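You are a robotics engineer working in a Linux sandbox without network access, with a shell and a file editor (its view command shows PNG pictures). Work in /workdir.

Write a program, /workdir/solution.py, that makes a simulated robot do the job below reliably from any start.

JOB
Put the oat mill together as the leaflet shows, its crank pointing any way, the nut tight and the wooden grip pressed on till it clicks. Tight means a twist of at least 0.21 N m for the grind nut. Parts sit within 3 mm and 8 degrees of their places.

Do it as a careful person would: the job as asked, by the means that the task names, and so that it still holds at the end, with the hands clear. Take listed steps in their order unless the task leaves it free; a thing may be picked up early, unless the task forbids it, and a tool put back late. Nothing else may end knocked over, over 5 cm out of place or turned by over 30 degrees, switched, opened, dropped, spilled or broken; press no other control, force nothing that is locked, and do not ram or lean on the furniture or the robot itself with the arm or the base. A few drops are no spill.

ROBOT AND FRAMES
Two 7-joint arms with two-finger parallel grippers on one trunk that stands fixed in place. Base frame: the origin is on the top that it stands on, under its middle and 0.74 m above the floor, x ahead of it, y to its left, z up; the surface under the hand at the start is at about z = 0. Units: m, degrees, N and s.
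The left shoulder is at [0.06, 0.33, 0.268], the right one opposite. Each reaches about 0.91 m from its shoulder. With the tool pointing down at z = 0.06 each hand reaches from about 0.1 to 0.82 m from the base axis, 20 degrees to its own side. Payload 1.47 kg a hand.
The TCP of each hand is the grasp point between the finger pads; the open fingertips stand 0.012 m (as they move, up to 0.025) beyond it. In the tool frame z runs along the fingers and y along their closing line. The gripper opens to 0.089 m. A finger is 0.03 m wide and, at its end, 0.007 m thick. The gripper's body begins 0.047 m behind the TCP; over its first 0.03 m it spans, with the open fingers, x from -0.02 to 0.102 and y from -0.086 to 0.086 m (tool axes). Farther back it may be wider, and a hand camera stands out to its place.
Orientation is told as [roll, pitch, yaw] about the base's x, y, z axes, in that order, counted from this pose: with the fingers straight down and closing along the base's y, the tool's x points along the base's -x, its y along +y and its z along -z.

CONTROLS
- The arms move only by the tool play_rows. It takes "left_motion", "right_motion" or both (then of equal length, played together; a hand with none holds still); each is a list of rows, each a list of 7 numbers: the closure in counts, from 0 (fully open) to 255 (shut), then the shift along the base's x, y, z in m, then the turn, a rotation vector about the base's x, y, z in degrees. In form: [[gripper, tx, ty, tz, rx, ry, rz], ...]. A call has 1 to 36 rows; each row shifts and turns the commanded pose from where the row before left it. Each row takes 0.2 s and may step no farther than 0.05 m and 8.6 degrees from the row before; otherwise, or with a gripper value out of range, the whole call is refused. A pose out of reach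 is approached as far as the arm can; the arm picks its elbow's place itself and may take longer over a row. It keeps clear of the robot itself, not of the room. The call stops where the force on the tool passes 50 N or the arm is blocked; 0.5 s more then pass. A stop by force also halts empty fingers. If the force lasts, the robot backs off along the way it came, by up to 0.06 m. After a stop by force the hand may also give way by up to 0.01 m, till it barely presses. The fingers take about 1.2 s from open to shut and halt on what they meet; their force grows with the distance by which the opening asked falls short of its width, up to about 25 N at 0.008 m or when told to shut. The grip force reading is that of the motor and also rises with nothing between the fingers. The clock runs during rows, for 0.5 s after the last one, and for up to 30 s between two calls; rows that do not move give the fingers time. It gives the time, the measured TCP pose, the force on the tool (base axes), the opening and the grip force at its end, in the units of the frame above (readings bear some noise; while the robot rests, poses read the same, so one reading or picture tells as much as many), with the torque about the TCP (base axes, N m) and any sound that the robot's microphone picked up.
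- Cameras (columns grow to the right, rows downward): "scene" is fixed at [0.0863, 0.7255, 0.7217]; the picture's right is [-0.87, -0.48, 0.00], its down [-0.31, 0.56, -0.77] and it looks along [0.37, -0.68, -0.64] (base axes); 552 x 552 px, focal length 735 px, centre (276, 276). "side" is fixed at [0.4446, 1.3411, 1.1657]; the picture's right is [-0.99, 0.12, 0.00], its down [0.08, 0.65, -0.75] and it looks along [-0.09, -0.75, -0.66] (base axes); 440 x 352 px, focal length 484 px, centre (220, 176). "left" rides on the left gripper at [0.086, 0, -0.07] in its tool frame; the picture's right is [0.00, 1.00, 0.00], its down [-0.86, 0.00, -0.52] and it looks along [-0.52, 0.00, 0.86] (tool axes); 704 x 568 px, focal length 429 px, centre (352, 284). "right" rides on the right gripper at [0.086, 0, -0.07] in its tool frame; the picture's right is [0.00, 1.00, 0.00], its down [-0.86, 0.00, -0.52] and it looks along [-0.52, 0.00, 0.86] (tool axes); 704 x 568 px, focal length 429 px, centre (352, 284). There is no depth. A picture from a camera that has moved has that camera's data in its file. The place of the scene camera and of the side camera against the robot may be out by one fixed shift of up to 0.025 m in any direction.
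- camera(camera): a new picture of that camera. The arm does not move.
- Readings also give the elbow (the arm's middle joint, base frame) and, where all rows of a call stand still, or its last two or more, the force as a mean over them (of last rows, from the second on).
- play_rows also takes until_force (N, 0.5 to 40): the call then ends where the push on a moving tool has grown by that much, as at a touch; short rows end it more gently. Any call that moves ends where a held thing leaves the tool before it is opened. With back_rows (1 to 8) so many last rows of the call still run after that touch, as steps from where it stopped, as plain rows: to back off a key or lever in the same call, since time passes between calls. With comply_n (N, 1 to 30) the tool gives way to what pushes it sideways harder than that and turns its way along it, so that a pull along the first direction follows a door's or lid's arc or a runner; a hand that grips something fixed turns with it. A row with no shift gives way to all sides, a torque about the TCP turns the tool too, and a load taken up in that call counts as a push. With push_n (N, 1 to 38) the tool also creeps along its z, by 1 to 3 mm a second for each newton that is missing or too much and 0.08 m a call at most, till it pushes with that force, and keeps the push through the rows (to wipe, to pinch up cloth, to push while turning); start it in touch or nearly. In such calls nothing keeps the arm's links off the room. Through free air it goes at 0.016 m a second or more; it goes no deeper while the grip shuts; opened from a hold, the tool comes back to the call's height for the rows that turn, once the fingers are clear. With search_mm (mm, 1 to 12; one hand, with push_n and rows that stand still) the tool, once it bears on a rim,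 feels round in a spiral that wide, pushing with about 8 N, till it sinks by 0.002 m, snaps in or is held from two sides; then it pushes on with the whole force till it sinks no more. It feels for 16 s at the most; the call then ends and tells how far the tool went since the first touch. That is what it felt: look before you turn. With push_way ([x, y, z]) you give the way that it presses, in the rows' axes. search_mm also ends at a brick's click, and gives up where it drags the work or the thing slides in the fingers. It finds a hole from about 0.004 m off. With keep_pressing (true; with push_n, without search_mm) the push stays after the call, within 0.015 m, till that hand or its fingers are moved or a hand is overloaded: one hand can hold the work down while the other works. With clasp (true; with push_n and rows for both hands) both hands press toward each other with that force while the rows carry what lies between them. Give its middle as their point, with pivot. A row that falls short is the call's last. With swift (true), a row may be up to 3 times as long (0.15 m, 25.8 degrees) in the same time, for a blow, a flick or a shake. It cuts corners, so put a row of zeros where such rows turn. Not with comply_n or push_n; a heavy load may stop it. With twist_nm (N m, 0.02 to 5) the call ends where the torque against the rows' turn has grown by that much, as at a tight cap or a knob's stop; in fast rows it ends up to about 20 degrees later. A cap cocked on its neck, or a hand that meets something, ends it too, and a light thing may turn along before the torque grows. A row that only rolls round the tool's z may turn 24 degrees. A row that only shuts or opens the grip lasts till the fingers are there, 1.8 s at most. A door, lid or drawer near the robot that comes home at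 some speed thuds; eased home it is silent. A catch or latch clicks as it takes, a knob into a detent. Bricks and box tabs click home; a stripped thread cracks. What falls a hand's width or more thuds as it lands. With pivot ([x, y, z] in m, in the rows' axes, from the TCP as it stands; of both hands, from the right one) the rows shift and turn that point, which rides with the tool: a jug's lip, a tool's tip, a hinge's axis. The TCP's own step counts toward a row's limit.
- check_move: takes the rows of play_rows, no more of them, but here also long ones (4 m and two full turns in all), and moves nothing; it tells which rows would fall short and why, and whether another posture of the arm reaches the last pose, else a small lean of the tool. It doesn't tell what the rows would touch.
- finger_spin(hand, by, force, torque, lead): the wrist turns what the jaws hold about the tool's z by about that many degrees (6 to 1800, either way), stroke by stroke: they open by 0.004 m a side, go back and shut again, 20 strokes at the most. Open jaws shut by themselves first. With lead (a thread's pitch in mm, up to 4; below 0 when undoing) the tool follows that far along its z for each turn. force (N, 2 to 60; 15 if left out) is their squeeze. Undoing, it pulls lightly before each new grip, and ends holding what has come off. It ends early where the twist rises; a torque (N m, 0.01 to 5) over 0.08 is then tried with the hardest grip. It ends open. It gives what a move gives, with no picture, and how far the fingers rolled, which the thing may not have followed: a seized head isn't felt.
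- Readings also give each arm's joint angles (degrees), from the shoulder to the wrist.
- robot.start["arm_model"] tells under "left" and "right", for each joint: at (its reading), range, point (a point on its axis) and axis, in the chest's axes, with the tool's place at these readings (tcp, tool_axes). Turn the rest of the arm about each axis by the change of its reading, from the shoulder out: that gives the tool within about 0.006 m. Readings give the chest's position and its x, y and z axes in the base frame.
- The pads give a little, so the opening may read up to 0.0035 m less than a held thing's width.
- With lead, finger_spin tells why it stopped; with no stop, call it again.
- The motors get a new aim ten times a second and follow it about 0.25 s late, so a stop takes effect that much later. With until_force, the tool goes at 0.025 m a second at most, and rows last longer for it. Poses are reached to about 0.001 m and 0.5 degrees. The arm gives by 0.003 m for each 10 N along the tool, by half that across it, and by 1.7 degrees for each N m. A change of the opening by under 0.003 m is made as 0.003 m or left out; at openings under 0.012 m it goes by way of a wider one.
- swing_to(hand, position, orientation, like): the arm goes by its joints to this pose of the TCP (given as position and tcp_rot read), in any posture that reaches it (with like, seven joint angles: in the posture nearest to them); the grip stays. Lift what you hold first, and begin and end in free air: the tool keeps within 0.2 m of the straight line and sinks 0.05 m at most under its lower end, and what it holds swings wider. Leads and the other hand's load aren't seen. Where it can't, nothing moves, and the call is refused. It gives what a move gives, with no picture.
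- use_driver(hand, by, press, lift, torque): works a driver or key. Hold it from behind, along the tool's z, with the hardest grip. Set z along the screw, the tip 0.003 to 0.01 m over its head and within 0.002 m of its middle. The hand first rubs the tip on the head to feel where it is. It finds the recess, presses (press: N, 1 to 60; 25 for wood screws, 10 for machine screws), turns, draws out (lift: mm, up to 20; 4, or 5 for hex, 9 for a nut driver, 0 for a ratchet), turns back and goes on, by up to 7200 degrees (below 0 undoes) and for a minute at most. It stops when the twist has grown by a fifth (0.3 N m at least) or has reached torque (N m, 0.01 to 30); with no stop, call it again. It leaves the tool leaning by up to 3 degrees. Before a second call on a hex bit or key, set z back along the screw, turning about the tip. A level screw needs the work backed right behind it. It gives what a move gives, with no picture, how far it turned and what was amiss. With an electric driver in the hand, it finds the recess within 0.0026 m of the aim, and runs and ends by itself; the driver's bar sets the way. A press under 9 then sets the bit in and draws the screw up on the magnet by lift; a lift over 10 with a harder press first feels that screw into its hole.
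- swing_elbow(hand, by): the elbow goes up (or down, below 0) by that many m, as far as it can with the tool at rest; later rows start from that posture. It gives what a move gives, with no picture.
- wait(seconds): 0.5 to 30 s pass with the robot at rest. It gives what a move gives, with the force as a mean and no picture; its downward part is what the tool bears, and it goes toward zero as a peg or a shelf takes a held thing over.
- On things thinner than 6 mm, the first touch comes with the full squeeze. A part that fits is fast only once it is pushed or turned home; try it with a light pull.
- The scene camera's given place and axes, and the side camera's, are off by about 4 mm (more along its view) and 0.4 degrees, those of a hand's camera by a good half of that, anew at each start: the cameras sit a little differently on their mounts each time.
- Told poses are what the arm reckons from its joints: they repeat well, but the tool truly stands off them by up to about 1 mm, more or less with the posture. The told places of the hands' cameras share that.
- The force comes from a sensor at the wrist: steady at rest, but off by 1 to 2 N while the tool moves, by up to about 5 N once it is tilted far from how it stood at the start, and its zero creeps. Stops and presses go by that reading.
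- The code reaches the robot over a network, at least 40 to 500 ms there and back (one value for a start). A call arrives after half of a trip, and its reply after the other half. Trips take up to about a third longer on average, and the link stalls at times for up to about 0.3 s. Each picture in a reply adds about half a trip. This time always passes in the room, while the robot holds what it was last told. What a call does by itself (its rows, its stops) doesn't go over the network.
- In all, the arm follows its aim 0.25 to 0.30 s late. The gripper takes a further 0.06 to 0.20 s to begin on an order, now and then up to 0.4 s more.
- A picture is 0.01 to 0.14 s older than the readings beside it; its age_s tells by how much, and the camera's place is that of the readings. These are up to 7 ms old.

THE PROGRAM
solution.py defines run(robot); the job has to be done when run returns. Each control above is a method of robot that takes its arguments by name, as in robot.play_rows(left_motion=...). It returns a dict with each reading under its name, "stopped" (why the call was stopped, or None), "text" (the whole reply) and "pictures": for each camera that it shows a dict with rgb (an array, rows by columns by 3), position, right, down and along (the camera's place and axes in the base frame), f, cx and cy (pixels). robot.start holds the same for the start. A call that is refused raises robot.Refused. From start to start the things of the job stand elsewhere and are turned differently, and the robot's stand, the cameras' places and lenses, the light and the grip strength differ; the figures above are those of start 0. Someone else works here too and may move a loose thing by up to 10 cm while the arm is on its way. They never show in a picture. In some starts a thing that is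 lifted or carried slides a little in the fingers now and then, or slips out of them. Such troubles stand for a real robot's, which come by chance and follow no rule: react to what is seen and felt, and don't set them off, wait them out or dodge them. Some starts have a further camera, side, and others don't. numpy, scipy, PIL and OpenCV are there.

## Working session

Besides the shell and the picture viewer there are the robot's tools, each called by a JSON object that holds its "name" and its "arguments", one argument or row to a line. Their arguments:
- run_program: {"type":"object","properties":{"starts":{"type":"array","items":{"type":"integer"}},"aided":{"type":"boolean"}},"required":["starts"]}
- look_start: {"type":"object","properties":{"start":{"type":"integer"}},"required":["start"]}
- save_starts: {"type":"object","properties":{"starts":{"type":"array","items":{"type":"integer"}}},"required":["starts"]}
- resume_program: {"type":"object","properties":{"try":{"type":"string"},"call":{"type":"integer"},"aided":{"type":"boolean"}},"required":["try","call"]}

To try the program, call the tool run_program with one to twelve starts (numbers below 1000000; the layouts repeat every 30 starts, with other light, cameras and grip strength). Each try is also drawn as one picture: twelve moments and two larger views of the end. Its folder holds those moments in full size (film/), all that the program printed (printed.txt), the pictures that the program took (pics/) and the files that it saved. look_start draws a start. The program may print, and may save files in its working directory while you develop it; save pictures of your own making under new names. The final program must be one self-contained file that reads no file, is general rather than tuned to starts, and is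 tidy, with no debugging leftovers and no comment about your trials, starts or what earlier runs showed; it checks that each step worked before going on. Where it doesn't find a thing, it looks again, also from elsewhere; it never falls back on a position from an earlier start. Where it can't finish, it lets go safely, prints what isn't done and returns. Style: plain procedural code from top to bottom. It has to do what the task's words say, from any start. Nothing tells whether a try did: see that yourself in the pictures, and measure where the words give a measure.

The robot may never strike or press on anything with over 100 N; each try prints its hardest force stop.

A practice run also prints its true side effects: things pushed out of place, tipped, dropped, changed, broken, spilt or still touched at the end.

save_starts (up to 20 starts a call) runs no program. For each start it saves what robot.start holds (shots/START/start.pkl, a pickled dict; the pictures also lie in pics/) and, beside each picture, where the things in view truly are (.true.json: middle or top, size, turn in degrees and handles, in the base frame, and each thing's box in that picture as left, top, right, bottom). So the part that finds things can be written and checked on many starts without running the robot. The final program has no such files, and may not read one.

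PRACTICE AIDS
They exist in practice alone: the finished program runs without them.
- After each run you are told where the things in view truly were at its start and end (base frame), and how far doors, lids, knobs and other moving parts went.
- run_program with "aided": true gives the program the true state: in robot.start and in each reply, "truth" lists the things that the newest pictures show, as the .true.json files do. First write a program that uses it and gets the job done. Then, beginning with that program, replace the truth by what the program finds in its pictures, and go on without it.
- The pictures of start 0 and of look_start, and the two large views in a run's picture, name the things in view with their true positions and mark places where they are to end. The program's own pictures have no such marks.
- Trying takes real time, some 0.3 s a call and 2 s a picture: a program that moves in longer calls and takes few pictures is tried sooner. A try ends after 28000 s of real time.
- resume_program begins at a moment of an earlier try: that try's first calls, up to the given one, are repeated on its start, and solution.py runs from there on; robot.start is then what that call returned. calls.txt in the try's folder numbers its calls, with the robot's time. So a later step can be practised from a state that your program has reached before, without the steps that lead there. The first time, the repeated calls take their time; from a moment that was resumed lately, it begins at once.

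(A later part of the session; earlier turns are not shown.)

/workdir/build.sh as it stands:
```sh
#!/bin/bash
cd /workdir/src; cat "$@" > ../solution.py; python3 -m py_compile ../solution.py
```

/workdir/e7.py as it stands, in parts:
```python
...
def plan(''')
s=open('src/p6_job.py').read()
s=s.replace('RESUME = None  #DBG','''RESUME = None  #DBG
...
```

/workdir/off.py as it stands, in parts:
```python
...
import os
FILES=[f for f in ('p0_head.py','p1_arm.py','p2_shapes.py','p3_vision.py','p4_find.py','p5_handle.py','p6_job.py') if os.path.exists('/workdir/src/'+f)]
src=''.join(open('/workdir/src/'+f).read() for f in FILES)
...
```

```bash
cd /workdir && cat build.sh && cat > mk_rel.py <<'EOF'
import re, sys
parts = ["p0_head.py", "p1_arm.py", "p2_shapes.py", "p3_vision.py", "p4_find.py", "p5_handle.py", "p6_job.py"]
text = "\n\n".join(open("src/" + p).read().rstrip("\n") + "\n" for p in parts)
out = []
for line in text.split("\n"):
    if line.rstrip().endswith("#DBG"): continue
    m = re.match(r"(\s*)#REL (.*)", line)
    out.append(m.group(1) + m.group(2) if m else line.rstrip())
text = re.sub(r"\n{4,}", "\n\n\n", "\n".join(out)).rstrip("\n") + "\n"
open(sys.argv[1] if len(sys.argv) > 1 else "solution.py", "w").write(text)
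compile(text, "solution.py", "exec")
print(len(text.split("\n")), "lines", max(map(len, text.split("\n"))), "widest")
EOF
python3 mk_rel.py release.py && sed -n 1,480p release.py
```

```text
#!/bin/bash
cd /workdir/src; cat "$@" > ../solution.py; python3 -m py_compile ../solution.py
2140 lines 142 widest
"""Puts the oat mill together: pan, bed stone, sleeve, runner stone, hopper, crank, collar, nut, grip."""
import itertools
import math

import cv2
import numpy as np
from scipy.spatial.transform import Rotation

EX, EY, EZ = np.eye(3)
HANDS = ("left", "right")
SIDE = {"left": -1, "right": 1}
TOOL_DOWN = np.diag([-1.0, 1.0, -1.0])
CAMERA_ON_TOOL = np.array([0.086, 0.0, -0.07])
FULL_OPENING = 0.0887


class Trouble(Exception):
    """A step did not work; the text says which."""


# ---------------------------------------------------------------- geometry

def turn(axis, degrees):
    """Rotation matrix about an axis."""
    return Rotation.from_rotvec(unit(axis) * math.radians(degrees)).as_matrix()


def unit(v):
    v = np.asarray(v, float)
    return v / np.maximum(np.linalg.norm(v, axis=-1, keepdims=True), 1e-12)


def angle_between(a, b):
    return math.degrees(math.acos(np.clip(unit(a) @ unit(b), -1, 1)))


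def rotvec(R):
    return Rotation.from_matrix(R).as_rotvec()


def from_rotvec(v):
    return Rotation.from_rotvec(v).as_matrix()


def upright_to(axis):
    """The smallest rotation that takes the vertical to this axis."""
    normal = np.cross(EZ, axis)
    return turn(normal if np.linalg.norm(normal) > 1e-9 else EX, angle_between(EZ, axis))


def heading(v):
    return math.degrees(math.atan2(v[1], v[0]))


def wrap(degrees, period=360.0):
    return (degrees + period / 2) % period - period / 2


def tool_rotation(yaw, lean=0.0):
    """Fingers down; lean tips the hand about its closing line so that the camera rises."""
    return turn(EZ, yaw) @ turn(EY, lean) @ TOOL_DOWN


def compose(a, b):
    """Pose b, given in the frame of pose a. A pose is (position, rotation)."""
    return a[0] + a[1] @ b[0], a[1] @ b[1]


def invert(a):
    return -a[1].T @ a[0], a[1].T


def shifted(pose, shift):
    return pose[0] + np.asarray(shift, float), pose[1]


def nudged(pose, step):
    return pose[0] + step[:3], from_rotvec(step[3:]) @ pose[1]


def difference(pose, reference):
    return np.concatenate([pose[0] - reference[0], rotvec(pose[1] @ reference[1].T)])


# ---------------------------------------------------------------- the arms' kinematics and clearance

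def forward(model, joints):
    """Joint points, joint axes, TCP and tool rotation for each row of joint angles."""
    change = np.radians(np.atleast_2d(joints) - model["at"])
    R = np.tile(np.eye(3), (len(change), 1, 1))
    t = np.tile(model["chest"], (len(change), 1))
    points, axes = [], []
    for j, (axis, point) in enumerate(zip(model["axis"], model["point"])):
        K = np.cross(np.eye(3), axis)
        points.append(R @ point + t)
        axes.append(R @ axis)
        a = change[:, j, None, None]
        R = R @ (np.eye(3) + np.sin(a) * K + (1 - np.cos(a)) * (K @ K))
        t = points[-1] - R @ point
    return np.stack(points, 1), np.stack(axes, 1), R @ model["tcp"] + t, R @ model["tool_axes"].T


def inverse(model, position, rotation, joints, rounds):
    """Least joint change that reaches the poses; also the miss and how far each is from a singular posture."""
    joints = np.array(joints, float)
    for _ in range(rounds):
        points, axes, tcp, R = forward(model, joints)
        miss = np.hstack([position - tcp, 0.2 * rotvec(rotation @ R.transpose(0, 2, 1))])
        J = np.concatenate([np.cross(axes, tcp[:, None] - points), 0.2 * axes], 2)
        JJ = J.transpose(0, 2, 1) @ J
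        step = (J @ np.linalg.solve(JJ + 1e-4 * np.eye(6), miss[..., None]))[..., 0]
        joints += np.degrees(step * np.minimum(1, 0.6 / (np.abs(step).max(1, keepdims=True) + 1e-9)))
    return joints, np.linalg.norm(miss, axis=1), np.sqrt(np.maximum(np.linalg.eigvalsh(JJ)[:, 0], 0))


ARM_RADII = np.array([0.05] * 5 + [0.048] * 5 + [0.05, 0.05, 0.045, 0.043, 0.04, 0.036, 0.036, 0.042, 0.042, 0.04])
UPPER_ARM, WRIST = slice(0, 9), slice(14, 20)


def arm_spheres(hand, points, axes, R):
    """Centres of the spheres that cover an arm, from its foot to its wrist."""
    s = SIDE[hand]
    shoulder, elbow, wrist = points[:, 1], points[:, 3], points[:, 4]
    upper, fore = s * axes[:, 2], s * axes[:, 4]
    at_shoulder, at_elbow, at_wrist = s * axes[:, 1], s * axes[:, 3], s * axes[:, 5]
    centres = [shoulder * [1, 1, k] for k in (0.1, 0.33, 0.55, 0.78, 1)]
    centres += [shoulder + 0.07 * at_shoulder, shoulder + 0.06 * at_shoulder + 0.08 * upper,
                shoulder + 0.14 * upper, shoulder + 0.22 * upper,
                elbow + 0.025 * at_elbow, elbow - 0.07 * at_elbow,
                wrist - 0.25 * fore - 0.07 * at_elbow, wrist - 0.22 * fore, wrist - 0.16 * fore,
                wrist - 0.11 * fore - 0.015 * at_wrist, wrist - 0.07 * fore - 0.06 * at_wrist,
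                wrist - 0.06 * at_wrist, wrist,
                points[:, 6] - 0.11 * R[:, :, 2], points[:, 6] - 0.05 * R[:, :, 2]]
    return np.stack(centres, 1)


def fingertip(opening):
    """How far the fingertips stand beyond the TCP."""
    return math.sqrt(0.055 ** 2 - (opening / 2 - 0.009) ** 2) - 0.03


def hand_spheres(opening):
    """Spheres (x, y, z, radius) that cover the gripper and its camera, in the tool frame."""
    tip, half = fingertip(opening), opening / 2
    balls = [(0.094, 0, -0.085, 0.021), (0.075, 0, -0.099, 0.007), (0.062, 0, -0.107, 0.007),
             (0.049, 0, -0.115, 0.007), (0, 0, -0.072, 0.022), (0, 0, -0.054, 0.007)]
    for s in (-1, 1):
        balls += [(x, s * (half + 0.0035), tip - z, 0.0035)
                  for x in (-0.012, -0.004, 0.004, 0.012) for z in (0.003, 0.011, 0.02, 0.03, 0.04)]
        balls += [(x, s * (half + 0.007), tip - z, 0.006) for x in (-0.005, 0.005) for z in (0.016, 0.027, 0.038)]
        balls += [(0, s * (half + 0.012), tip - 0.05, 0.014), (0, s * (half + 0.03), tip - 0.07, 0.011),
                  (0, s * max(0.048, half + 0.034), -0.07, 0.011), (0, s * 0.03, -0.075, 0.026),
                  (0, s * 0.02, -0.105, 0.033), (0, s * 0.01, -0.145, 0.042)]
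        balls += [(x, s * y, -0.06, 0.012) for x in (-0.013, 0.013) for y in (0.014, 0.042)]
        balls += [(s * (0.022 + 0.0018 * k), 0, -0.052 - 0.009 * k, 0.006) for k in range(6)]
        balls += [(-0.049, s * 0.007, z, 0.012) for z in (-0.092, -0.114)]
    return np.array(balls)


def tube(centre, R, outer, height, inner=-1.0, gap=0.0):
    """A cylinder about the z of R, hollow if inner is given; gap is the distance to keep from it."""
    return {"centre": np.asarray(centre, float), "R": R, "half": np.array([outer, inner, height / 2]),
            "round": True, "gap": gap}


def block(centre, R, size, gap=0.0):
    return {"centre": np.asarray(centre, float), "R": R, "half": np.asarray(size) / 2, "round": False, "gap": gap}


def clearance(centres, radii, solids):
    """For each set of spheres, the least distance to any of the solids."""
    least = np.full(len(centres), 1.0)
    low = centres.min((0, 1)) - 0.1
    high = centres.max((0, 1)) + 0.1
    for solid in solids:
        a, b, c = solid["half"]
        reach = np.abs(solid["R"]) @ ((a, a, c) if solid["round"] else (a, b, c))
        if np.any(solid["centre"] + reach < low) or np.any(solid["centre"] - reach > high):
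            continue
        local = (centres - solid["centre"]) @ solid["R"]
        if solid["round"]:
            r = np.hypot(local[..., 0], local[..., 1])
            out = [np.maximum(r - a, b - r), np.abs(local[..., 2]) - c]
        else:
            out = [np.abs(local[..., k]) - h for k, h in enumerate((a, b, c))]
        distance = np.sqrt(sum(np.maximum(o, 0) ** 2 for o in out)) + np.minimum(np.maximum.reduce(out), 0)
        least = np.minimum(least, (distance - radii).min(1) - solid["gap"])
    return least


def sphere_gap(a, radii_a, b, radii_b):
    squared = (a * a).sum(-1)[:, :, None] + (b * b).sum(-1)[:, None] - 2 * a @ b.transpose(0, 2, 1)
    return (np.sqrt(np.maximum(squared, 0)) - radii_a[:, None] - radii_b).min((1, 2))


def hand_clearance(positions, rotations, balls, solids):
    return clearance(balls[:, :3] @ rotations.transpose(0, 2, 1) + positions[:, None], balls[:, 3], solids)


def other_hand(hand):
    return HANDS[1 - HANDS.index(hand)]


def arm_clearance(world, hand, joints, balls, solids):
    """Least distance of the arm's links to the solids, and of arm and hand to the robot itself."""
    points, axes, tcp, R = forward(world["model"][hand], joints)
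    links = arm_spheres(hand, points, axes, R)
    large = balls[balls[:, 3] > 0.01]
    far_end = np.concatenate([links[:, WRIST], large[:, :3] @ R.transpose(0, 2, 1) + tcp[:, None]], 1)
    far_radii = np.concatenate([ARM_RADII[WRIST], large[:, 3]])
    shy = np.where(np.arange(len(far_radii)) < 6, 0.033, 0.021)
    least = np.minimum(clearance(links[:, 5:], ARM_RADII[5:], solids),
                       sphere_gap(far_end, far_radii + shy, links[:, UPPER_ARM], ARM_RADII[UPPER_ARM]))
    least = np.minimum(least, sphere_gap(far_end[:, 6:], far_radii[6:], links[:, 9:14], ARM_RADII[9:14]))
    other = other_hand(hand)
    points, axes, tcp, R = forward(world["model"][other], joints_of(world, other))
    body = hand_spheres(FULL_OPENING)
    body = body[body[:, 3] > 0.005]
    its = np.concatenate([arm_spheres(other, points, axes, R), (body[:, :3] @ R[0].T + tcp)[None]], 1)
    mine = np.concatenate([links[:, 5:14], far_end], 1)
    return np.minimum(least, sphere_gap(mine, np.concatenate([ARM_RADII[5:14], far_radii]),
                                        its, np.concatenate([ARM_RADII, body[:, 3]])) - 0.022)


def joint_strain(model, joints):
    """Zero for postures well inside the joint ranges, large near their ends."""
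    low, high = model["range"].T
    room = np.minimum(joints - low, high - joints)
    comfort = np.array([40, 35, 40, 20, 40, 30, 45])
    return (np.maximum(1 - room / comfort, 0) ** 2).sum(1) * 4 + 100.0 * (room < comfort * 0.25).any(1)


def posture_seeds(world, hand, position):
    """Starting guesses that cover the elbow's and the wrist's choices."""
    azimuth = SIDE[hand] * heading(position - world["model"][hand]["point"][0])
    return np.array([[azimuth - 0.8 * swivel, -10, swivel, 135, roll, bend, 0]
                     for swivel in (-75, -35, 0, 35, 75)
                     for roll, bend in ((0, 55), (-80, 45), (80, 45), (-110, -25), (110, -25))])


def best_postures(world, hand, routes, costs, balls, solids, count=3):
    """Ranks routes (equally long lists of tool poses) with the posture in which each should begin."""
    model, now = world["model"][hand], joints_of(world, hand)
    seeds = [np.vstack([posture_seeds(world, hand, route[0][0]), now]) for route in routes]
    which = np.repeat(np.arange(len(routes)), len(seeds[0]))
    positions = np.array([[p for p, _ in route] for route in routes])
    rotations = np.array([[R for _, R in route] for route in routes])
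    joints = np.vstack(seeds)
    facing = forward(model, joints)[3].transpose(0, 2, 1) @ rotations[which, 0]
    joints[:, 6] += SIDE[hand] * np.degrees(np.arctan2(facing[:, 1, 0], facing[:, 0, 0]))
    first = joints = wrap(inverse(model, positions[which, 0], rotations[which, 0], joints, 22)[0])
    total = np.asarray(costs, float)[which] + np.abs(first - now) @ np.array([2, 2, 2, 1, 2, 1, 1]) / 900
    total += 1.0 * (first[:, 5] < 0)
    for barred in world["barred"][hand]:
        total += 6.0 * (np.abs(first - barred).max(1) < 25)
    worst = np.zeros(len(which))
    for k in range(positions.shape[1]):
        before = joints
        joints, miss, manipulability = inverse(model, positions[which, k], rotations[which, k], joints, 5)
        room = arm_clearance(world, hand, joints, balls, solids)
        strain = joint_strain(model, joints) + (np.maximum(1 - room / 0.04, 0) * 1.5) ** 2
        strain += np.maximum(0.05 - manipulability, 0) * 50 + (joints[:, 2] / 120) ** 2 * 0.4
        strain += 100.0 * ((miss > 0.001) | (room < 0.004) | (np.abs(joints - before).max(1) > 45))
        worst = np.maximum(worst, strain)
        keep = worst < 50
        which, first, joints, total, worst = which[keep], first[keep], joints[keep], total[keep], worst[keep]
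        if not len(which):
            return []
    ranked = []
    for k in np.argsort(total + worst):
        if all(which[k] != index or np.abs(first[k] - q).max() > 40 for _, index, q in ranked):
            ranked.append((total[k] + worst[k], which[k], first[k]))
            if len(ranked) == count:
                break
    return ranked


def joint_path(world, hand, goal, balls, solids):
    """Postures that lead to the goal with room all along the way, or None."""
    model, start = world["model"][hand], joints_of(world, hand)

    def keeps_clear(stops, spacing, groups):
        joints = np.vstack([np.linspace(a, b, 3 + int(np.abs(b - a).max() / spacing)) for a, b in zip(stops, stops[1:])])
        _, _, tcp, R = forward(model, joints)
        room = np.array([hand_clearance(tcp, R, balls, group) for group in groups] +
                        [arm_clearance(world, hand, joints, balls, solids)])
        wanted = np.minimum(room[:, :1] + np.abs(joints - start).max(1) * 0.0006,
                            room[:, -1:] + np.abs(joints - goal).max(1) * 0.0006)
        return np.all(room >= np.minimum(0.022, wanted - 0.002))

    def room_along(*stops):
        return keeps_clear(stops, 6, [solids]) and keeps_clear(stops, 2, [[solid] for solid in solids])

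    if room_along(start, goal):
        return [goal]
    rng = np.random.default_rng(0)
    low, high = model["range"].T
    for spread in (8, 16, 28, 45):
        for _ in range(30):
            offset = rng.normal(0, spread, 7)
            share = rng.uniform(0, 0.5, 7)
            stops = [np.clip(start + (goal - start) * s + offset, low + 8, high - 8) for s in (share, 1 - share)]
            if room_along(start, *stops, goal):
                return stops + [goal]
    return None


# ---------------------------------------------------------------- moving

def joints_of(world, hand):
    return np.array(world["reading"][hand + "_joint angles"], float)


def tool_pose(world, hand):
    reading = world["reading"]
    R = Rotation.from_euler("xyz", reading[hand + "_tcp_rot"], degrees=True).as_matrix() @ TOOL_DOWN
    return np.array(reading[hand + "_position"], float), R


def force_on(world, hand):
    return np.array(world["reading"][hand + "_force"], float)


def opening_of(world, hand):
    return world["reading"][hand + "_grip_width"]


def play(robot, world, hand, rows, **options):
    """Plays rows and keeps track of the pose that the arm is told to hold; tells why they stopped, if they did."""
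    stop, aim = None, world["aim"][hand]
    while rows and not stop:
        reply = robot.play_rows(**{hand + "_motion": rows[:36]}, **options)
        take_reply(world, reply)
        start, stop, tool = aim[0], reply["stopped"], tool_pose(world, hand)
        for row in rows[:36]:
            aim = nudged(aim, np.array([*row[1:4], *np.radians(row[4:])]))
        if stop:
            way = unit(aim[0] - start)
            aim = start + way * (way @ (tool[0] - start)), aim[1]
        off = difference(aim, tool)
        if "push_n" in options or np.linalg.norm(off[:3]) > 0.003 or np.linalg.norm(off[3:]) > 0.02:
            aim = tool
        world["aim"][hand], rows = aim, rows[36:]
    return stop


def take_reply(world, reply):
    world["reading"] = reply
    world["heard"] += str(reply.get("heard") or "")


def rows_along(world, hand, poses, step):
    """Rows that take the tool through these poses in straight lines."""
    rows = []
    for start, end in zip([world["aim"][hand], *poses], poses):
        change = difference(end, start)
        shift, spin = change[:3], np.degrees(change[3:])
        count = max(1, math.ceil(np.linalg.norm(shift) / step), math.ceil(np.linalg.norm(spin) / 7))
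        rows += [[world["closure"][hand], *map(float, shift / count), *map(float, spin / count)]] * count
    return rows


def can_follow(robot, world, hand, *poses):
    """Whether the arm would get through these poses from where it is; if not, its posture is noted."""
    reply = robot.check_move(**{hand + "_motion": rows_along(world, hand, poses, 0.02)[:36]})
    if hand + " hand would fall short" in reply:
        world["barred"][hand].append(joints_of(world, hand))
        return False
    return True


def move(robot, world, hand, pose, step=0.025, **options):
    """A straight move of the tool; tells why it did not arrive, if it didn't."""
    stop = play(robot, world, hand, rows_along(world, hand, [pose], step), **options)
    short = difference(tool_pose(world, hand), pose)
    return stop or ("fell short" if np.linalg.norm(short[:3]) > 0.003 or np.linalg.norm(short[3:]) > 0.035 else None)


def swing_step(robot, world, hand, joints):
    """One swing to a posture, in halves if it is refused as a whole; tells whether it arrived."""
    _, _, tcp, R = forward(world["model"][hand], joints)
    angles = Rotation.from_matrix(R[0] @ TOOL_DOWN).as_euler("xyz", degrees=True)
    try:
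        take_reply(world, robot.swing_to(hand=hand, position=tcp[0].tolist(), orientation=angles.tolist(),
                                         like=joints.tolist()))
    except robot.Refused:
        now = joints_of(world, hand)
        return np.abs(joints - now).max() > 12 and swing_step(robot, world, hand, (now + joints) / 2) and \
            np.abs(joints - joints_of(world, hand)).max() < 0.8 * np.abs(joints - now).max() and \
            swing_step(robot, world, hand, joints)
    arrived = np.linalg.norm(tool_pose(world, hand)[0] - tcp[0]) < 0.002
    world["aim"][hand] = (tcp[0], R[0]) if arrived else tool_pose(world, hand)
    return not world["reading"]["stopped"] and np.abs(joints_of(world, hand) - joints).max() < 20


def swing(robot, world, hand, path):
    """Follows a list of postures in short swings; tells whether it arrived. A goal that the arm shuns is noted."""
    world["parked"].discard(hand)
    for goal in path:
        start = joints_of(world, hand)
        count = math.ceil(np.max(np.abs(goal - start) / (40, 40, 40, 40, 55, 55, 100)))
        for joints in np.linspace(start, goal, count + 1)[1:]:
            if not swing_step(robot, world, hand, joints):
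                world["barred"][hand] += [path[-1]] * (not world["reading"]["stopped"])
                return False
    return True


def plan(world, hand, routes, costs, balls, solids):
    """The best route that the arm can reach and follow, as (cost, index, postures that lead to it), or None."""
    order, ranked = np.argsort(costs), []
    for batch in np.split(order[:330], (30, 90, 190)):
        if len(batch) and not (len(ranked) > 2 and ranked[0][0] < costs[batch[0]] + 1.0):
            found = best_postures(world, hand, [routes[k] for k in batch], np.asarray(costs)[batch], balls, solids, 4)
            ranked = sorted(ranked + [(cost, batch[k], posture) for cost, k, posture in found], key=lambda r: r[0])
    for cost, index, posture in ranked[:6]:
        path = joint_path(world, hand, posture, balls, solids)
        if path:
            return cost, index, path
    return None


def closure_for(opening):
    return int(np.clip(round(255 * (1 - opening / FULL_OPENING)), 0, 255))


def set_fingers(robot, world, hand, opening):
    world["closure"][hand] = closure_for(opening)
    play(robot, world, hand, [[world["closure"][hand], 0, 0, 0, 0, 0, 0]])


def set_opening(robot, world, hand, opening):
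    if world["closure"][hand] != closure_for(opening):
        set_fingers(robot, world, hand, opening)


def new_world(robot):
    models = {}
    for hand in HANDS:
        told = robot.start["arm_model"][hand]
        model = {key: np.array(told[key], float) for key in ("at", "range", "point", "axis", "tcp", "tool_axes")}
        model["axis"] = unit(model["axis"])
        model["chest"] = np.array(robot.start["chest position"], float)
        models[hand] = model
    world = {"model": models, "reading": robot.start, "heard": "", "closure": {hand: 0 for hand in HANDS},
             "mount": {hand: (np.zeros(3), np.eye(3)) for hand in HANDS}, "boards": [], "poses": {}, "mill": ["stand"],
             "false leads": {}, "last seen": {}, "fast": set(), "parked": set(), "held": None,
             "barred": {hand: [] for hand in HANDS}, "misses": []}
    world["aim"] = {hand: tool_pose(world, hand) for hand in HANDS}
    return world


# ---------------------------------------------------------------- what the things look like
# A shape is a table of edge samples (point, tangent, the normals of the two faces that meet there,
# whether the edge is sharp, its weight) and a table of samples of round walls, whose outline depends on the view.

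def ring(radius, z, below, above, sharp=True, weight=1.0, x=0.0, count=None):
    """A circular edge; below and above are its faces' normals as (outward, upward)."""
    count = count or int(np.clip(radius * 1300, 10, 44))
    a = (np.arange(count) + 0.5) * 2 * np.pi / count
    out = np.stack([np.cos(a), np.sin(a), 0 * a], 1)
    normals = [unit(n[0] * out + n[1] * EZ) for n in (below, above)]
    return np.hstack([radius * out + (x, 0, z), np.cross(EZ, out), *normals, np.tile([sharp, weight], (count, 1))])


def line(a, b, normal, other=None, count=4, weight=1.0):
    """A straight sharp edge."""
    a, b = np.array(a, float), np.array(b, float)
    points = a + ((np.arange(count) + 0.5) / count)[:, None] * (b - a)
    rest = [*unit(b - a), *normal, *(normal if other is None else other), True, weight]
    return np.hstack([points, np.tile(rest, (count, 1))])


def square(half_x, half_y, z, normal, count=3, walls=False):
    corners = [(half_x, half_y, z), (-half_x, half_y, z), (-half_x, -half_y, z), (half_x, -half_y, z)]
    return np.vstack([line(corners[k], corners[(k + 1) % 4], normal, wall if walls else None, count)
                      for k, wall in enumerate((EY, -EX, -EY, EX))])


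def lathe(profile, soft=(), x=0.0, spacing=0.005, weight=1.0):
```

```bash
cd /workdir && sed -n 480,1010p release.py
```

```text
def lathe(profile, soft=(), x=0.0, spacing=0.005, weight=1.0):
    """Edges and walls of a turned body; the profile lists (radius, z) upward and soft names its rounded corners."""
    profile = np.array(profile, float)
    steps = np.diff(profile, axis=0)
    normals = [(0, -1), *unit(np.stack([steps[:, 1], -steps[:, 0]], 1)), (0, 1)]
    edges = [ring(r, z, normals[k], normals[k + 1], k not in soft, weight, x) for k, (r, z) in enumerate(profile)]
    walls = []
    for start, step, normal in zip(profile, steps, normals[1:]):
        count = int(round(np.linalg.norm(step) / spacing))
        walls += [(x, *(start + step * (k + 0.5) / count), *normal, weight) for k in range(count)]
    return np.vstack(edges), np.reshape(walls, (-1, 6))


def shape(*pieces):
    """Joins tables of edges and of walls, given alone or in pairs, into a pair."""
    tables = [table for piece in pieces for table in (piece if isinstance(piece, tuple) else [piece])]
    return tuple(np.vstack([np.zeros((0, width))] + [t for t in tables if t.shape[1] == width]) for width in (14, 6))


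def face_ring(radius, z, facing=1, **options):
    """A circle drawn on a face that looks up (1) or down (-1)."""
    return ring(radius, z, (0, facing), (0, facing), **options)


def prism(half_x, half_y, low, high, count):
    uprights = [line((x * half_x, y * half_y, low), (x * half_x, y * half_y, high), x * EX, y * EY, count)
                for x in (-1, 1) for y in (-1, 1)]
    return np.vstack([square(half_x, half_y, high, EZ, walls=True), square(half_x, half_y, low, -EZ, walls=True), *uprights])


def both_faces(make, size, height, **options):
    """A hole's edges on the top and on the bottom face."""
    return np.vstack([make(size, height, 1, **options), make(size, 0, -1, **options)])


def square_hole(half, z, facing):
    return square(half, half, z, facing * EZ, count=4)


def drum(radius, low, high, inner=-1.0, x=0.0):
    return tube((x, 0, (low + high) / 2), np.eye(3), radius, high - low, inner)


def placed(solids, pose, gap=0.0):
    return [dict(solid, centre=pose[0] + pose[1] @ solid["centre"], R=pose[1] @ solid["R"], gap=solid["gap"] + gap)
            for solid in solids]


def outline(form, eyes):
    """Edge points, their tangents and their weights (0 if hidden) as seen from each eye, in the shape's frame."""
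    edges, walls = form
    front = [eyes @ n.T - (n * edges[:, :3]).sum(1) > 0.004 for n in (edges[:, 6:9], edges[:, 9:12])]
    seen = np.where(edges[:, 12] > 0, front[0] | front[1], front[0] ^ front[1]) * edges[:, 13]
    points = [np.broadcast_to(edges[:, :3], (len(eyes), len(edges), 3))]
    tangents = [np.broadcast_to(edges[:, 3:6], points[0].shape)]
    weights = [seen]
    x, r, z, out, up, weight = walls.T
    dx, dy, dz = eyes[:, :1] - x, eyes[:, 1:2] + 0 * x, eyes[:, 2:] - z
    cosine = (out * r - up * dz) / (out * np.hypot(dx, dy) + 1e-9)
    for s in (-1, 1):
        a = np.arctan2(dy, dx) + s * np.arccos(np.clip(cosine, -1, 1))
        c, n = np.cos(a), np.sin(a)
        points.append(np.stack([x + r * c, r * n, z + 0 * c], -1))
        tangents.append(np.stack([-up * c, -up * n, out + 0 * c], -1))
        weights.append((np.abs(cosine) < 0.9) * weight * np.clip(2.5 * np.hypot(dx, dy) / np.sqrt(dx**2 + dy**2 + dz**2), 0, 1))
    return np.concatenate(points, 1), np.concatenate(tangents, 1), np.concatenate(weights, 1)


SHAFT_TIP = 0.170
GRIP_LYING_TILT = 82
CRANK_PIN = np.array([0.066, 0, 0.025])
BOARD_SIZE = np.array([0.24, 0.23, 0.01])
BOARD = shape(square(0.12, 0.115, 0.01, EZ, 16))
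HOLDERS = [block((0.075, y, 0.015), np.eye(3), (0.041, 0.009, 0.01)) for y in (0.08, 0.021)] + [
    tube((0.075, -0.07, 0.018), np.eye(3), 0.004, 0.016)]
LEAFLET_SLOPE = unit([0.193, 0, 0.265])
LEAFLET = shape(line((0, -0.21, 0.002), (0, 0.21, 0.002), EZ, count=24),
                *[line((0, y, 0), LEAFLET_SLOPE * 0.16 + y * EY, EZ, count=16) for y in (-0.21, 0.21)])
SHAFT = shape(lathe([(0.004, 0.145), (0.004, 0.1675), (0.003, SHAFT_TIP)], soft=(0, 1), spacing=0.003))
FOOT = lathe([(0.074, 0), (0.074, 0.011), (0.070, 0.015)], soft=(1, 2))
PAN_RIM = ring(0.0615, 0.044, (1, 0), (0, 1))
OPEN_FINGERS = shape(*[line((x0, s * (FULL_OPENING / 2 + y0), z0), (x1, s * (FULL_OPENING / 2 + y1), z1), EX, count=count)
                       for (x0, y0, z0), (x1, y1, z1), count in (
                           ((-0.0135, 0, 0.007), (-0.0135, 0, -0.021), 8), ((-0.011, 0, 0.0094), (0.011, 0, 0.0094), 8),
                           ((0.015, 0.0081, 0.008), (0.015, 0.0081, -0.004), 6),
                           ((0.015, 0.0035, 0.0104), (0.015, 0.006, 0.0104), 3)) for s in (-1, 1)])
SLEEVE_TOP = shape(square(0.007, 0.007, 0.067, EZ, count=8), prism(0.0069, 0.0069, 0.045, 0.067, 5)[24:])
PIN = shape(lathe([(0.004, 0.007), (0.004, 0.024), (0.003, 0.025)], soft=(0, 1), x=0.066, spacing=0.003))

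# Each part stands on the origin of its frame, as it is to sit in the mill. "seat" is its height there, "sides" how
# many turns of it look alike (0: round), "held" the radius and the heights at which the fingers may take it.
PARTS = {
    "stand": {
        "title": "mill stand", "radius": 0.074, "height": 0.016, "sides": 0,
        "form": shape(FOOT, lathe([(0.016, 0.018), (0.016, 0.054), (0.0145, 0.056)], soft=(0, 1), spacing=0.008),
                      lathe([(0.004, 0.06), (0.004, 0.165)], soft=(0, 1), spacing=0.012)[1]),
        "solids": [drum(0.074, 0, 0.018), drum(0.016, 0, 0.056), drum(0.004, 0, SHAFT_TIP)]},
    "pan": {
        "title": "flour pan", "radius": 0.062, "height": 0.026, "sides": 0, "seat": 0.018, "held": (0.02, 0.002, 0.024),
        "form": shape(lathe([(0.059, 0), (0.0625, 0.004), (0.0625, 0.026)], soft=(1,), spacing=0.008),
                      face_ring(0.0616, 0.026), ring(0.058, 0.002, (-1, 0.1), (-1, 0.1)),
                      face_ring(0.02, 0.024), both_faces(face_ring, 0.0167, 0.024)),
        "solids": [drum(0.062, 0, 0.026, 0.06), drum(0.062, 0, 0.002), drum(0.02, 0, 0.024)]},
    "bed": {
        "title": "grey bed stone", "radius": 0.028, "height": 0.018, "sides": 0, "seat": 0.056, "held": (0.028, 0, 0.018),
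        "form": shape(lathe([(0.028, 0), (0.028, 0.018)]), both_faces(face_ring, 0.0045, 0.0175, count=12)),
        "solids": [drum(0.028, 0, 0.018)]},
    "sleeve": {
        "title": "square drive sleeve", "radius": 0.01, "height": 0.067, "sides": 4, "seat": 0.074,
        "held": (0.007, 0.04, 0.067),
        "form": shape(prism(0.0069, 0.0069, 0, 0.067, 8), both_faces(face_ring, 0.0045, 0.067, count=12)),
        "solids": [block((0, 0, 0.0335), np.eye(3), (0.014, 0.014, 0.067))]},
    "runner": {
        "title": "beige runner stone", "radius": 0.028, "height": 0.022, "sides": 4, "seat": 0.074,
        "held": (0.028, 0, 0.022),
        "form": shape(lathe([(0.028, 0), (0.028, 0.022)]), both_faces(square_hole, 0.0074, 0.022)),
        "solids": [drum(0.028, 0, 0.022)]},
    "hopper": {
        "title": "copper hopper", "radius": 0.029, "height": 0.032, "sides": 4, "seat": 0.096,
        "held": (0.029, 0.018, 0.032),
        "form": shape(lathe([(0.021, 0), (0.029, 0.018), (0.029, 0.032)], soft=(1,)), face_ring(0.028, 0.032),
                      both_faces(face_ring, 0.014, 0.032), both_faces(square_hole, 0.0074, 0.032)),
        "solids": [drum(0.022, 0, 0.01), drum(0.026, 0.007, 0.016), drum(0.029, 0.014, 0.032)]},
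    "crank": {
        "title": "black crank", "radius": 0.016, "height": 0.016, "sides": 1, "seat": 0.128, "held": (0.016, 0, 0.016),
        "form": shape(lathe([(0.016, 0), (0.016, 0.016)]), both_faces(square_hole, 0.0073, 0.016), PIN,
                      lathe([(0.008, 0), (0.008, 0.007)], x=0.066, weight=0.6),
                      *[line((0.017, s * 0.0068, z), (0.06, s * 0.0068, z), s * EY, f * EZ, 7)
                        for s in (-1, 1) for z, f in ((0.0005, -1), (0.0065, 1))]),
        "solids": [drum(0.016, 0, 0.016), block((0.04, 0, 0.0035), np.eye(3), (0.056, 0.014, 0.007)),
                   drum(0.008, 0, 0.007, x=0.066), drum(0.004, 0, 0.025, x=0.066)]},
    "collar": {
        "title": "white collar", "radius": 0.012, "height": 0.009, "sides": 0, "seat": 0.144, "held": (0.012, 0, 0.009),
        "form": shape(lathe([(0.012, 0), (0.012, 0.009)], spacing=0.003), both_faces(face_ring, 0.0044, 0.0085, count=12)),
        "solids": [drum(0.012, 0, 0.009)]},
    "nut": {
        "title": "grind nut", "radius": 0.015, "height": 0.015, "sides": 0, "seat": 0.153, "held": (0.015, 0.004, 0.015),
        "form": shape(lathe([(0.0143, 0.004), (0.0143, 0.015)], spacing=0.003), face_ring(0.008, 0, -1, count=20),
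                      both_faces(face_ring, 0.004, 0.015, count=12)),
        "solids": [drum(0.008, 0, 0.005), drum(0.015, 0.004, 0.015)]},
    "grip": {
        "title": "wooden grip", "radius": 0.013, "height": 0.032, "sides": 0, "seat": 0.135, "held": (0.013, 0.012, 0.028),
        "form": shape(lathe([(0.01, 0), (0.013, 0.0128), (0.013, 0.028), (0.0119, 0.0308), (0.009, 0.032)],
                            soft=(1, 2, 3, 4), spacing=0.003),
                      face_ring(0.0042, 0.001, -1, count=14), face_ring(0.0052, 0, -1, count=14)),
        "solids": [drum(0.01, 0, 0.013), drum(0.013, 0.012, 0.029), drum(0.0105, 0.02, 0.032)]},
}
REVERSIBLE = ("sleeve", "collar")
ORDER = ("pan", "bed", "sleeve", "runner", "hopper", "crank", "collar", "nut", "grip")


# Colours against the table's grey, as (lightness, redness, yellowness), and how far they spread.
COLOURS = {
    "stand": ((-33, 88, 6), (50, 25, 20)), "pan": ((0, 0, -2), (70, 16, 14)), "bed": ((0, 2, -3), (40, 9, 9)),
    "sleeve": ((-50, 50, 85), (70, 35, 45)), "runner": ((15, 3, 15), (40, 10, 9)),
    "hopper": ((-95, 90, 42), (80, 35, 25)), "crank": ((-65, 10, 3), (40, 14, 13)),
    "collar": ((25, -5, -5), (40, 11, 10)), "nut": ((-35, 25, 80), (70, 25, 40)),
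    "grip": ((-10, 25, 32), (55, 13, 13)), "board": ((0, 21, 28), (45, 11, 10)),
    "cloth": ((-35, -60, 1), (80, 22, 25)), "leaflet": ((30, -2, 2), (30, 10, 10))}
GLEAMING = ("pan", "sleeve", "runner", "collar", "nut", "leaflet")


# ---------------------------------------------------------------- fitting shapes to pictures

def new_picture(told, hand, tool, opening):
    """A hand camera's picture with what the fitting needs."""
    rgb = cv2.GaussianBlur(told["rgb"].astype(np.float32), (0, 0), 0.7)
    log_rgb = np.log(rgb + 25)
    light = log_rgb.mean(2)
    features = np.dstack([light, 1.6 * (log_rgb[..., 0] - log_rgb[..., 1]), 1.2 * (log_rgb[..., 1] - log_rgb[..., 2])])
    U, _, Vt = np.linalg.svd(np.stack([told["right"], told["down"], told["along"]], 1))
    picture = {"hand": hand, "features": features * 100, "tool": tool, "opening": opening, "cache": {},
               "glare": rgb[..., :2].min(2) > 238, "hidden by": [],
               "told": (np.array(told["position"], float), U @ Vt), "f": told["f"],
               "centre": np.array([told["cx"], told["cy"]]) - 0.5}
    picture["fingers"], picture["claimed"] = np.zeros((2, *light.shape), np.uint8)
    tip = fingertip(opening)
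    for s in (-1, 1):
        for half_x, (y0, y1), (z0, z1) in ((0.018, (-0.0025, 0.012), (tip + 0.003, tip - 0.045)),
                                           (0.018, (-0.004, 0.03), (tip - 0.04, -0.06))):
            corners = [(x, s * (opening / 2 + y), z) for x in (-half_x, half_x) for y in (y0, y1) for z in (z0, z1)]
            local = (np.array(corners) @ tool[1].T + tool[0] - picture["told"][0]) @ picture["told"][1]
            pixels = local[:, :2] / np.maximum(local[:, 2:], 0.01) * picture["f"] + picture["centre"]
            cv2.fillConvexPoly(picture["fingers"], cv2.convexHull(pixels.astype(np.int32)), 1)
    return picture


def take_picture(robot, world, hand):
    told = robot.camera(camera=hand)["pictures"][hand]
    picture = new_picture(told, hand, tool_pose(world, hand), opening_of(world, hand))
    return picture


def camera_of(world, picture):
    return compose(picture["told"], world["mount"][picture["hand"]])


def pixels_of(world, picture, points):
    """Where points show in a picture, and whether they do."""
    position, R = camera_of(world, picture)
    local = (points - position) @ R
    pixels = local[..., :2] / np.maximum(local[..., 2:], 0.01) * picture["f"] + picture["centre"]
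    rows, columns = picture["fingers"].shape
    u, v = np.clip(pixels[..., 0], 0, columns - 1), np.clip(pixels[..., 1], 0, rows - 1)
    shown = (local[..., 2] > 0.03) & (u > 2) & (u < columns - 3) & (v > 2) & (v < rows - 3)
    index = (v + 0.5).astype(int) * columns + (u + 0.5).astype(int)
    between_pads = np.abs((points - picture["tool"][0]) @ picture["tool"][1][:, 1]) < picture["opening"] / 2 + 0.002
    shown &= (picture["fingers"].ravel()[index] == 0) | between_pads
    return pixels, shown, index, local


def project_shape(world, picture, form, positions, rotations):
    """A shape's edges in a picture, for many poses at once."""
    position, R = camera_of(world, picture)
    points, tangents, weights = outline(form, np.einsum("hi,hij->hj", position - positions, rotations))
    points = points @ rotations.transpose(0, 2, 1) + positions[:, None]
    pixels, shown, index, local = pixels_of(world, picture, points)
    tangents = tangents @ (rotations.transpose(0, 2, 1) @ R)
    along = tangents[..., :2] - local[..., :2] * (tangents[..., 2:] / np.maximum(local[..., 2:], 0.01))
    length = np.linalg.norm(along, axis=-1)
    if len(positions) == 1 and picture["hidden by"]:
        rays = points[0, :, None] + unit(position - points[0])[:, None] * np.geomspace(0.002, 0.12, 20)[:, None]
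        shown &= clearance(rays, 0, picture["hidden by"]) > -0.0008
    return {"points": points, "local": local, "pixels": pixels, "index": index, "all": weights * np.minimum(length, 1),
            "normals": along[..., ::-1] * (1, -1) / np.maximum(length, 1e-6)[..., None],
            "weights": weights * shown * np.minimum(length, 1)}


def edge_maps(picture, spread):
    """How clearly an edge of each of eight directions passes within so many pixels."""
    if spread not in picture["cache"]:
        if spread:
            kernel = cv2.getStructuringElement(cv2.MORPH_ELLIPSE, (2 * spread + 1, 2 * spread + 1))
            maps = [cv2.blur(cv2.dilate(m, kernel), (spread | 1, spread | 1)) for m in edge_maps(picture, 0)]
        else:
            gx, gy = (cv2.Sobel(picture["features"], cv2.CV_32F, k, 1 - k, scale=1 / 8) for k in (1, 0))
            xx, xy, yy = (cv2.GaussianBlur((a * b).sum(2), (0, 0), 0.8) for a, b in ((gx, gx), (gx, gy), (gy, gy)))
            total = np.sqrt(xx + yy)
            crest = np.maximum(total - 0.8 * cv2.GaussianBlur(total, (0, 0), 3), 0) / (total + 1e-6)
            maps = []
            for a in np.arange(8) * np.pi / 8:
                aligned = np.maximum((xx - yy) * math.cos(2 * a) + 2 * xy * math.sin(2 * a), 0) / (xx + yy + 1e-6)
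                strength = total * np.minimum(crest * 2.5, 1)
                maps.append((255 * aligned ** 2 * strength ** 2 / (strength ** 2 + 1.5 ** 2)).astype(np.uint8))
< truncated lines 245-246 >
...ure["cache"][spread]


def edge_support(world, pictures, form, positions, rotations, tolerance):
    """For many poses: the share of the shape's edges that the pictures bear out, and in how many views' worth."""
    found, total, views = (np.zeros(len(positions)) for _ in range(3))
    for picture in pictures:
        _, shown, _, local = pixels_of(world, picture, positions)
        inside = np.flatnonzero(shown) if len(positions) > 200 else np.arange(len(positions))
        if not len(inside):
            continue
        spread = int(np.clip(round(tolerance * picture["f"] / max(np.median(local[inside, 2]), 0.05)), 1, 8))
        maps = edge_maps(picture, spread).reshape(8, -1)
        for part in np.array_split(inside, 1 + len(inside) // 1500):
            seen = project_shape(world, picture, form, positions[part], rotations[part])
            direction = np.rint(np.arctan2(seen["normals"][..., 1], seen["normals"][..., 0]) * (8 / np.pi)).astype(int)
            unclaimed = 1 - picture["claimed"].ravel()[seen["index"]]
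            found[part] += (maps[direction % 8, seen["index"]] * unclaimed * seen["weights"]).sum(1) / 255
            total[part] += seen["weights"].sum(1)
            views[part] += seen["weights"].sum(1) / (seen["all"].sum(1) + 1e-6)
    return found / (total + 1e-6), views


def edge_offsets(picture, pixels, normals, reach):
    """How far along its normal the nearest clear edge lies from each pixel, and how clear that edge is."""
    steps = np.arange(-reach - 1.5, reach + 1.75, 0.5)
    profile = 0
    for aside in (-1.2, 0, 1.2):
        at = (pixels + aside * normals[:, ::-1] * (1, -1))[:, None] + steps[:, None] * normals[:, None]
        profile = profile + cv2.remap(picture["features"], at.astype(np.float32), None, cv2.INTER_LINEAR,
                                      borderMode=cv2.BORDER_REPLICATE) / 3
    slope = np.linalg.norm(profile[:, 2:] - profile[:, :-2], axis=2)
    before, middle, after, steps = slope[:, :-2], slope[:, 1:-1], slope[:, 2:], steps[2:-2]
    peak = (middle >= before) & (middle > after)
    merit = peak * middle / (middle + 5) * np.exp(-0.5 * (steps / (0.7 * reach)) ** 2)
    rows, best = np.arange(len(pixels)), merit.argmax(1)
    a, b, c = before[rows, best], middle[rows, best], after[rows, best]
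    return steps[best] + 0.25 * (a - c) / np.minimum(a - 2 * b + c, -1e-6) * peak[rows, best], \
        peak[rows, best] * b ** 2 / (b ** 2 + 2.0 ** 2)


def stiffness(shift, tilt, R=np.eye(3)):
    """How firmly a pose is believed: spreads in m and degrees along and about the axes of R."""
    frame = np.kron(np.eye(2), R)
    return frame @ np.diag(1 / np.concatenate([np.ones(3) * shift, np.radians(np.ones(3) * tilt)]) ** 2) @ frame.T


def fit(world, bodies, reaches, calibrate=False):
    """Moves bodies (form, pose, firm, pictures) onto the edges in their pictures, with the camera mounts if asked."""
    priors = [body["pose"] for body in bodies]
    size = 6 * len(bodies) + 12
    for reach in reaches:
        H, g = np.zeros((size, size)), np.zeros(size)
        for k, body in enumerate(bodies):
            own = np.arange(6 * k, 6 * k + 6)
            H[np.ix_(own, own)] += body["firm"]
            g[own] -= body["firm"] @ difference(body["pose"], priors[k])
            for picture in body["pictures"]:
                seen = project_shape(world, picture, body["form"], body["pose"][0][None], body["pose"][1][None])
                use = seen["weights"][0] > 0.05
                if use.sum() < 6:
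                    continue
                points, local, pixels, normals, weights = (seen[key][0, use] for key in
                                                           ("points", "local", "pixels", "normals", "weights"))
                span = float(np.clip(reach * picture["f"] / local[:, 2].mean(), 1.5, 22))
                offsets, clear = edge_offsets(picture, pixels, normals, span)
                weights = weights * clear / (1 + (offsets / (0.4 * span)) ** 2) / max(1.0, 0.15 * span)
                in_camera = np.column_stack([normals, -(normals * local[:, :2]).sum(1) / local[:, 2]])
                in_camera *= picture["f"] / local[:, 2:]
                in_world = in_camera @ camera_of(world, picture)[1].T
                J = np.hstack([in_world, np.cross(points - body["pose"][0], in_world),
                               -in_camera, -np.cross(local, in_camera)])
                both = np.concatenate([own, size - 12 + 6 * HANDS.index(picture["hand"]) + np.arange(6)])
                H[np.ix_(both, both)] += J.T @ (J * weights[:, None])
                g[both] += J.T @ (weights * offsets)
        if calibrate:
            for k, hand in enumerate(HANDS):
                own = size - 12 + 6 * k + np.arange(6)
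                H[np.ix_(own, own)] += stiffness(0.002, 0.2)
                g[own] -= stiffness(0.002, 0.2) @ difference(world["mount"][hand], (np.zeros(3), np.eye(3)))
        used = size if calibrate else size - 12
        step = np.linalg.solve(H[:used, :used], g[:used]).reshape(-1, 6)
        for body, change in zip(bodies, step):
            body["pose"] = nudged(body["pose"], change)
        for hand, change in zip(HANDS, step[len(bodies):]):
            world["mount"][hand] = nudged(world["mount"][hand], change)


# ---------------------------------------------------------------- finding things

FAINT = 0.38


def best_of(*results):
    """The result that begins with the highest score."""
    return max(results, key=lambda result: result[0])


def table_grey(pictures):
    """The commonest colour in these pictures."""
    samples = np.vstack([picture["features"][picture["fingers"] == 0][::23] for picture in pictures])
    grey = np.median(samples, 0)
    for spread in (25, 15, 10):
        grey = np.median(samples[np.hypot(*(samples - grey)[:, 1:].T) < spread], 0)
    return grey


def colour_support(world, pictures, name, points):
    """For each set of points, how well the pictures show the thing's colour there."""
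    mean, spread = COLOURS[name]
    found, total = np.zeros(len(points)), np.zeros(len(points))
    for picture in pictures:
        _, shown, index, _ = pixels_of(world, picture, points)
        off = (picture["features"].reshape(-1, 3)[index] - world["grey"][picture["hand"]] - mean) / spread
        like = 1 / (1 + ((off ** 2).sum(-1) / 3) ** 2)
        like = np.maximum(like, 0.6 * (name in GLEAMING) * picture["glare"].ravel()[index])
        found += (like * shown).sum(1)
        total += shown.sum(1)
    return found / np.maximum(total, 1)


def enclosed(world, pictures, points, radius):
    """How clearly edges of all directions lie within this radius of each point."""
    found, total = np.zeros(len(points)), np.zeros(len(points))
    for picture in pictures:
        _, shown, index, local = pixels_of(world, picture, points)
        if shown.any():
            size = 2 * int(radius * picture["f"] / np.median(local[shown, 2])) + 5
            maps = edge_maps(picture, 0) * (1 - picture["claimed"])
            sums = [cv2.blur(m.astype(np.float32), (size, size)).ravel()[index] for m in maps]
            found += shown * np.minimum(np.sort(sums, 0)[1] * size / 255, 1)
            total += shown
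    return found / np.maximum(total, 1)


def grid(centre, half_x, half_y, step):
    x, y = np.meshgrid(np.arange(-half_x, half_x + 1e-6, step), np.arange(-half_y, half_y + 1e-6, step))
    return np.stack([x.ravel() + centre[0], y.ravel() + centre[1], np.zeros(x.size)], 1)


def outside_board(points, board):
    """Distance of points from a board's edge as seen from above, below zero on it."""
    return (np.abs((points - board[0]) @ board[1][:, :2]) - BOARD_SIZE[:2] / 2).max(-1)


def ground_height(world, points):
    height = np.zeros(points.shape[:-1])
    for board in world["boards"]:
        height[outside_board(points, board) < -0.004] = BOARD_SIZE[2]
    if "stand" in world["poses"]:
        from_shaft = np.linalg.norm((points - world["poses"]["stand"][0])[..., :2], axis=-1)
        height[from_shaft < PARTS["stand"]["radius"] - 0.004] = 0.018 + 0.002 * ("pan" in world["mill"])
    return height


def middle_of(name, pose):
    return pose[0] + pose[1][:, 2] * PARTS[name]["height"] / 2


def rims_of(solid):
    """Points round a solid's top and bottom rim."""
    a = np.arange(12) * np.pi / 6
    rim = np.stack([np.cos(a), np.sin(a)], 1) * solid["half"][0] if solid["round"] else \
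        np.array([(1, 1), (1, -1), (-1, 1), (-1, -1)]) * solid["half"][:2]
    return solid["centre"] + np.array([(x, y, s * solid["half"][2]) for x, y in rim for s in (-1, 1)]) @ solid["R"].T


def hull_of(name):
    return np.vstack([rims_of(solid) for solid in PARTS[name]["solids"]])


def claim(world, pictures, clouds):
    """Marks where the things with these points show, so that their edges are not taken for those of something else."""
    for picture in pictures:
        picture["claimed"][:] = 0
        for points in clouds:
            pixels, _, _, local = pixels_of(world, picture, points)
            if np.any(local[:, 2] > 0.02):
                hull = cv2.convexHull(np.rint(pixels[local[:, 2] > 0.02]).astype(np.int32))
                cv2.fillConvexPoly(picture["claimed"], hull, 1)
                cv2.polylines(picture["claimed"], [hull], True, 1, 4)


def at_rest(world, name, spots, rotations):
    """The positions of a part that lies with its middle over these spots."""
    positions = (spots - rotations[:, :, 2] * PARTS[name]["height"] / 2) * (1, 1, 0)
    if name != "stand":
        hull = hull_of(name) @ rotations.transpose(0, 2, 1) + positions[:, None]
        positions[:, 2] = (ground_height(world, hull) - hull[..., 2]).max(1)
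    return positions


def flesh_of(name):
    """Points in a part's material, where a picture shows its colour."""
    part, a = PARTS[name], np.arange(8) * np.pi / 4
    r = {"sleeve": 0.002, "grip": 0.005}.get(name, part["radius"] * 0.68)
    z = part["height"] * (np.linspace(0.1, 0.8, 8) if name in ("sleeve", "grip") else np.full(8, 0.85))
    return np.stack([r * np.cos(a), r * np.sin(a), z], 1)


def ways_to_lie(world, name, any_way):
    """The rotations that are tried for a part: upright, against a board's edge, or tumbled."""
    slants = [(0, 0)]
    if name == "grip" or any_way and name != "stand":
        slants += [(180, 0)] + [(GRIP_LYING_TILT if name == "grip" else 90, a) for a in range(0, 360, 15)]
        slants += [(t, a) for t in (60, 120) for a in range(0, 360, 30)]
    if any_way and name != "stand":
        slants += [(t, a) for t in (15, 35, 145, 165) for a in range(0, 360, 45)]
    elif name not in ("stand", "sleeve", "crank", "grip"):
        slants += [(t, a) for t in ((9,) if name == "pan" else (14, 28, 45)) for a in range(0, 360, 90)]
    spins = {"crank": range(0, 360, 15 if any_way else 6), "sleeve": (0, 30, 60)}.get(name, (0,))
    return np.array([turn(EZ, a) @ turn(EY, tilt) @ turn(EZ, spin) for tilt, a in slants for spin in spins])


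def merit(world, name, pictures, positions, rotations, tolerance):
    edges, views = edge_support(world, pictures, PARTS[name]["form"], positions, rotations, tolerance)
    colour = colour_support(world, pictures, name, flesh_of(name) @ rotations.transpose(0, 2, 1) + positions[:, None])
    return edges * np.minimum(colour * 1.6, 1) * np.interp(views, (0, 0.5, min(len(pictures), 2)), (0, 0.8, 1))


def merit_of(world, name, pictures, pose):
    return merit(world, name, pictures, pose[0][None], pose[1][None], 0.0006)[0]


def best_spin(world, name, pictures, pose):
    """Turns a square-holed part about its own axis till the square fits."""
    rotations = np.array([pose[1] @ turn(EZ, a) for a in range(-45, 45, 4)])
    support = edge_support(world, pictures, PARTS[name]["form"], np.tile(pose[0], (len(rotations), 1)), rotations, 0.0006)
    return pose[0], rotations[np.argmax(support[0])]


def settled(world, name, pose):
    """The pose let down, or raised, onto the ground; the crank may lie on its holders."""
    position = at_rest(world, name, middle_of(name, pose)[None], pose[1][None])[0]
    position[2] += 0.01 * round((pose[0][2] - position[2]) / 0.01) * (name == "crank")
    return position, pose[1]


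def fit_loose(world, name, pictures, pose, firm, reaches, resting):
    """Fits a part in stages, between which one that rests on the ground is put back onto it."""
    body = {"form": PARTS[name]["form"], "pose": pose, "firm": firm, "pictures": pictures}
    for stage, reach in enumerate((*reaches, 0.0015, 0.001)):
        if resting:
            body["pose"] = settled(world, name, body["pose"])
        if stage == len(reaches) and PARTS[name]["sides"] == 4 and not (resting and abs(pose[1][2, 2]) < 1e-6):
            body["pose"] = best_spin(world, name, pictures, body["pose"])
        fit(world, [body], [reach] * 2)
    return merit_of(world, name, pictures, body["pose"]), body["pose"]


def is_floor(solid):
    return solid["centre"][2] + solid["half"][2] < 0.0101 and solid["half"][0] > 0.1


def props_for(world, name, height):
    """The solids that stand up above this height, and so can prop or stop a part."""
    return [solid for solid in solids_of(world, name) if not is_floor(solid) or solid["centre"][2] > height]


def could_rest(world, name, pose):
    """Whether a part could stay like this: on an end, on its side, or propped by something."""
    tilt = angle_between(pose[1][:, 2], EZ)
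    if name == "crank" or not 9 < tilt < 171 or (58 if name in ("hopper", "grip") else 78) < tilt < 102:
        return True
    hull = hull_of(name) @ pose[1].T + pose[0]
    props = [dict(solid, gap=0.0) for solid in props_for(world, name, hull[:, 2].min()) + world["cloth"]]
    return clearance(hull[None], 0, props)[0] < 0.007


def polish(world, name, pictures, pose, reach=0.003):
    """Fits a loose part; it is taken to lie flat, or else to rest on the ground, if that fits about as well."""
    free = stiffness((0.003, 0.003, 0.001), 4)
    score, pose = fit_loose(world, name, pictures, pose, free, (reach, 0.0018), False)
    if name == "sleeve" and score < 0.7:
        positions = pose[0] + np.arange(-0.03, 0.031, 0.002)[:, None] * pose[1][:, 2]
        slid = positions[np.argmax(merit(world, name, pictures, positions, np.tile(pose[1], (31, 1, 1)), 0.001))]
        if (hull_of(name) @ pose[1][2]).min() + slid[2] > -0.002:
            score, pose = best_of((score, pose), fit_loose(world, name, pictures, (slid, pose[1]), free, (reach,), False))
    results, axis = [(score, pose)], pose[1][:, 2]
    up, within, bonus = axis * np.sign(axis[2]), 7, 0.05
    if name == "sleeve" and abs(axis[2]) < 0.5:
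        face = pose[1][:, np.argmax(np.abs(pose[1][2]))]
        up, within, bonus = face * np.sign(face[2]), 46, 0.12
    elif name == "grip" and abs(axis[2]) < 0.8:
        up, within, bonus = turn(np.cross(axis, EZ), GRIP_LYING_TILT) @ axis, 46, 0.14
    if angle_between(up, EZ) < within:
```

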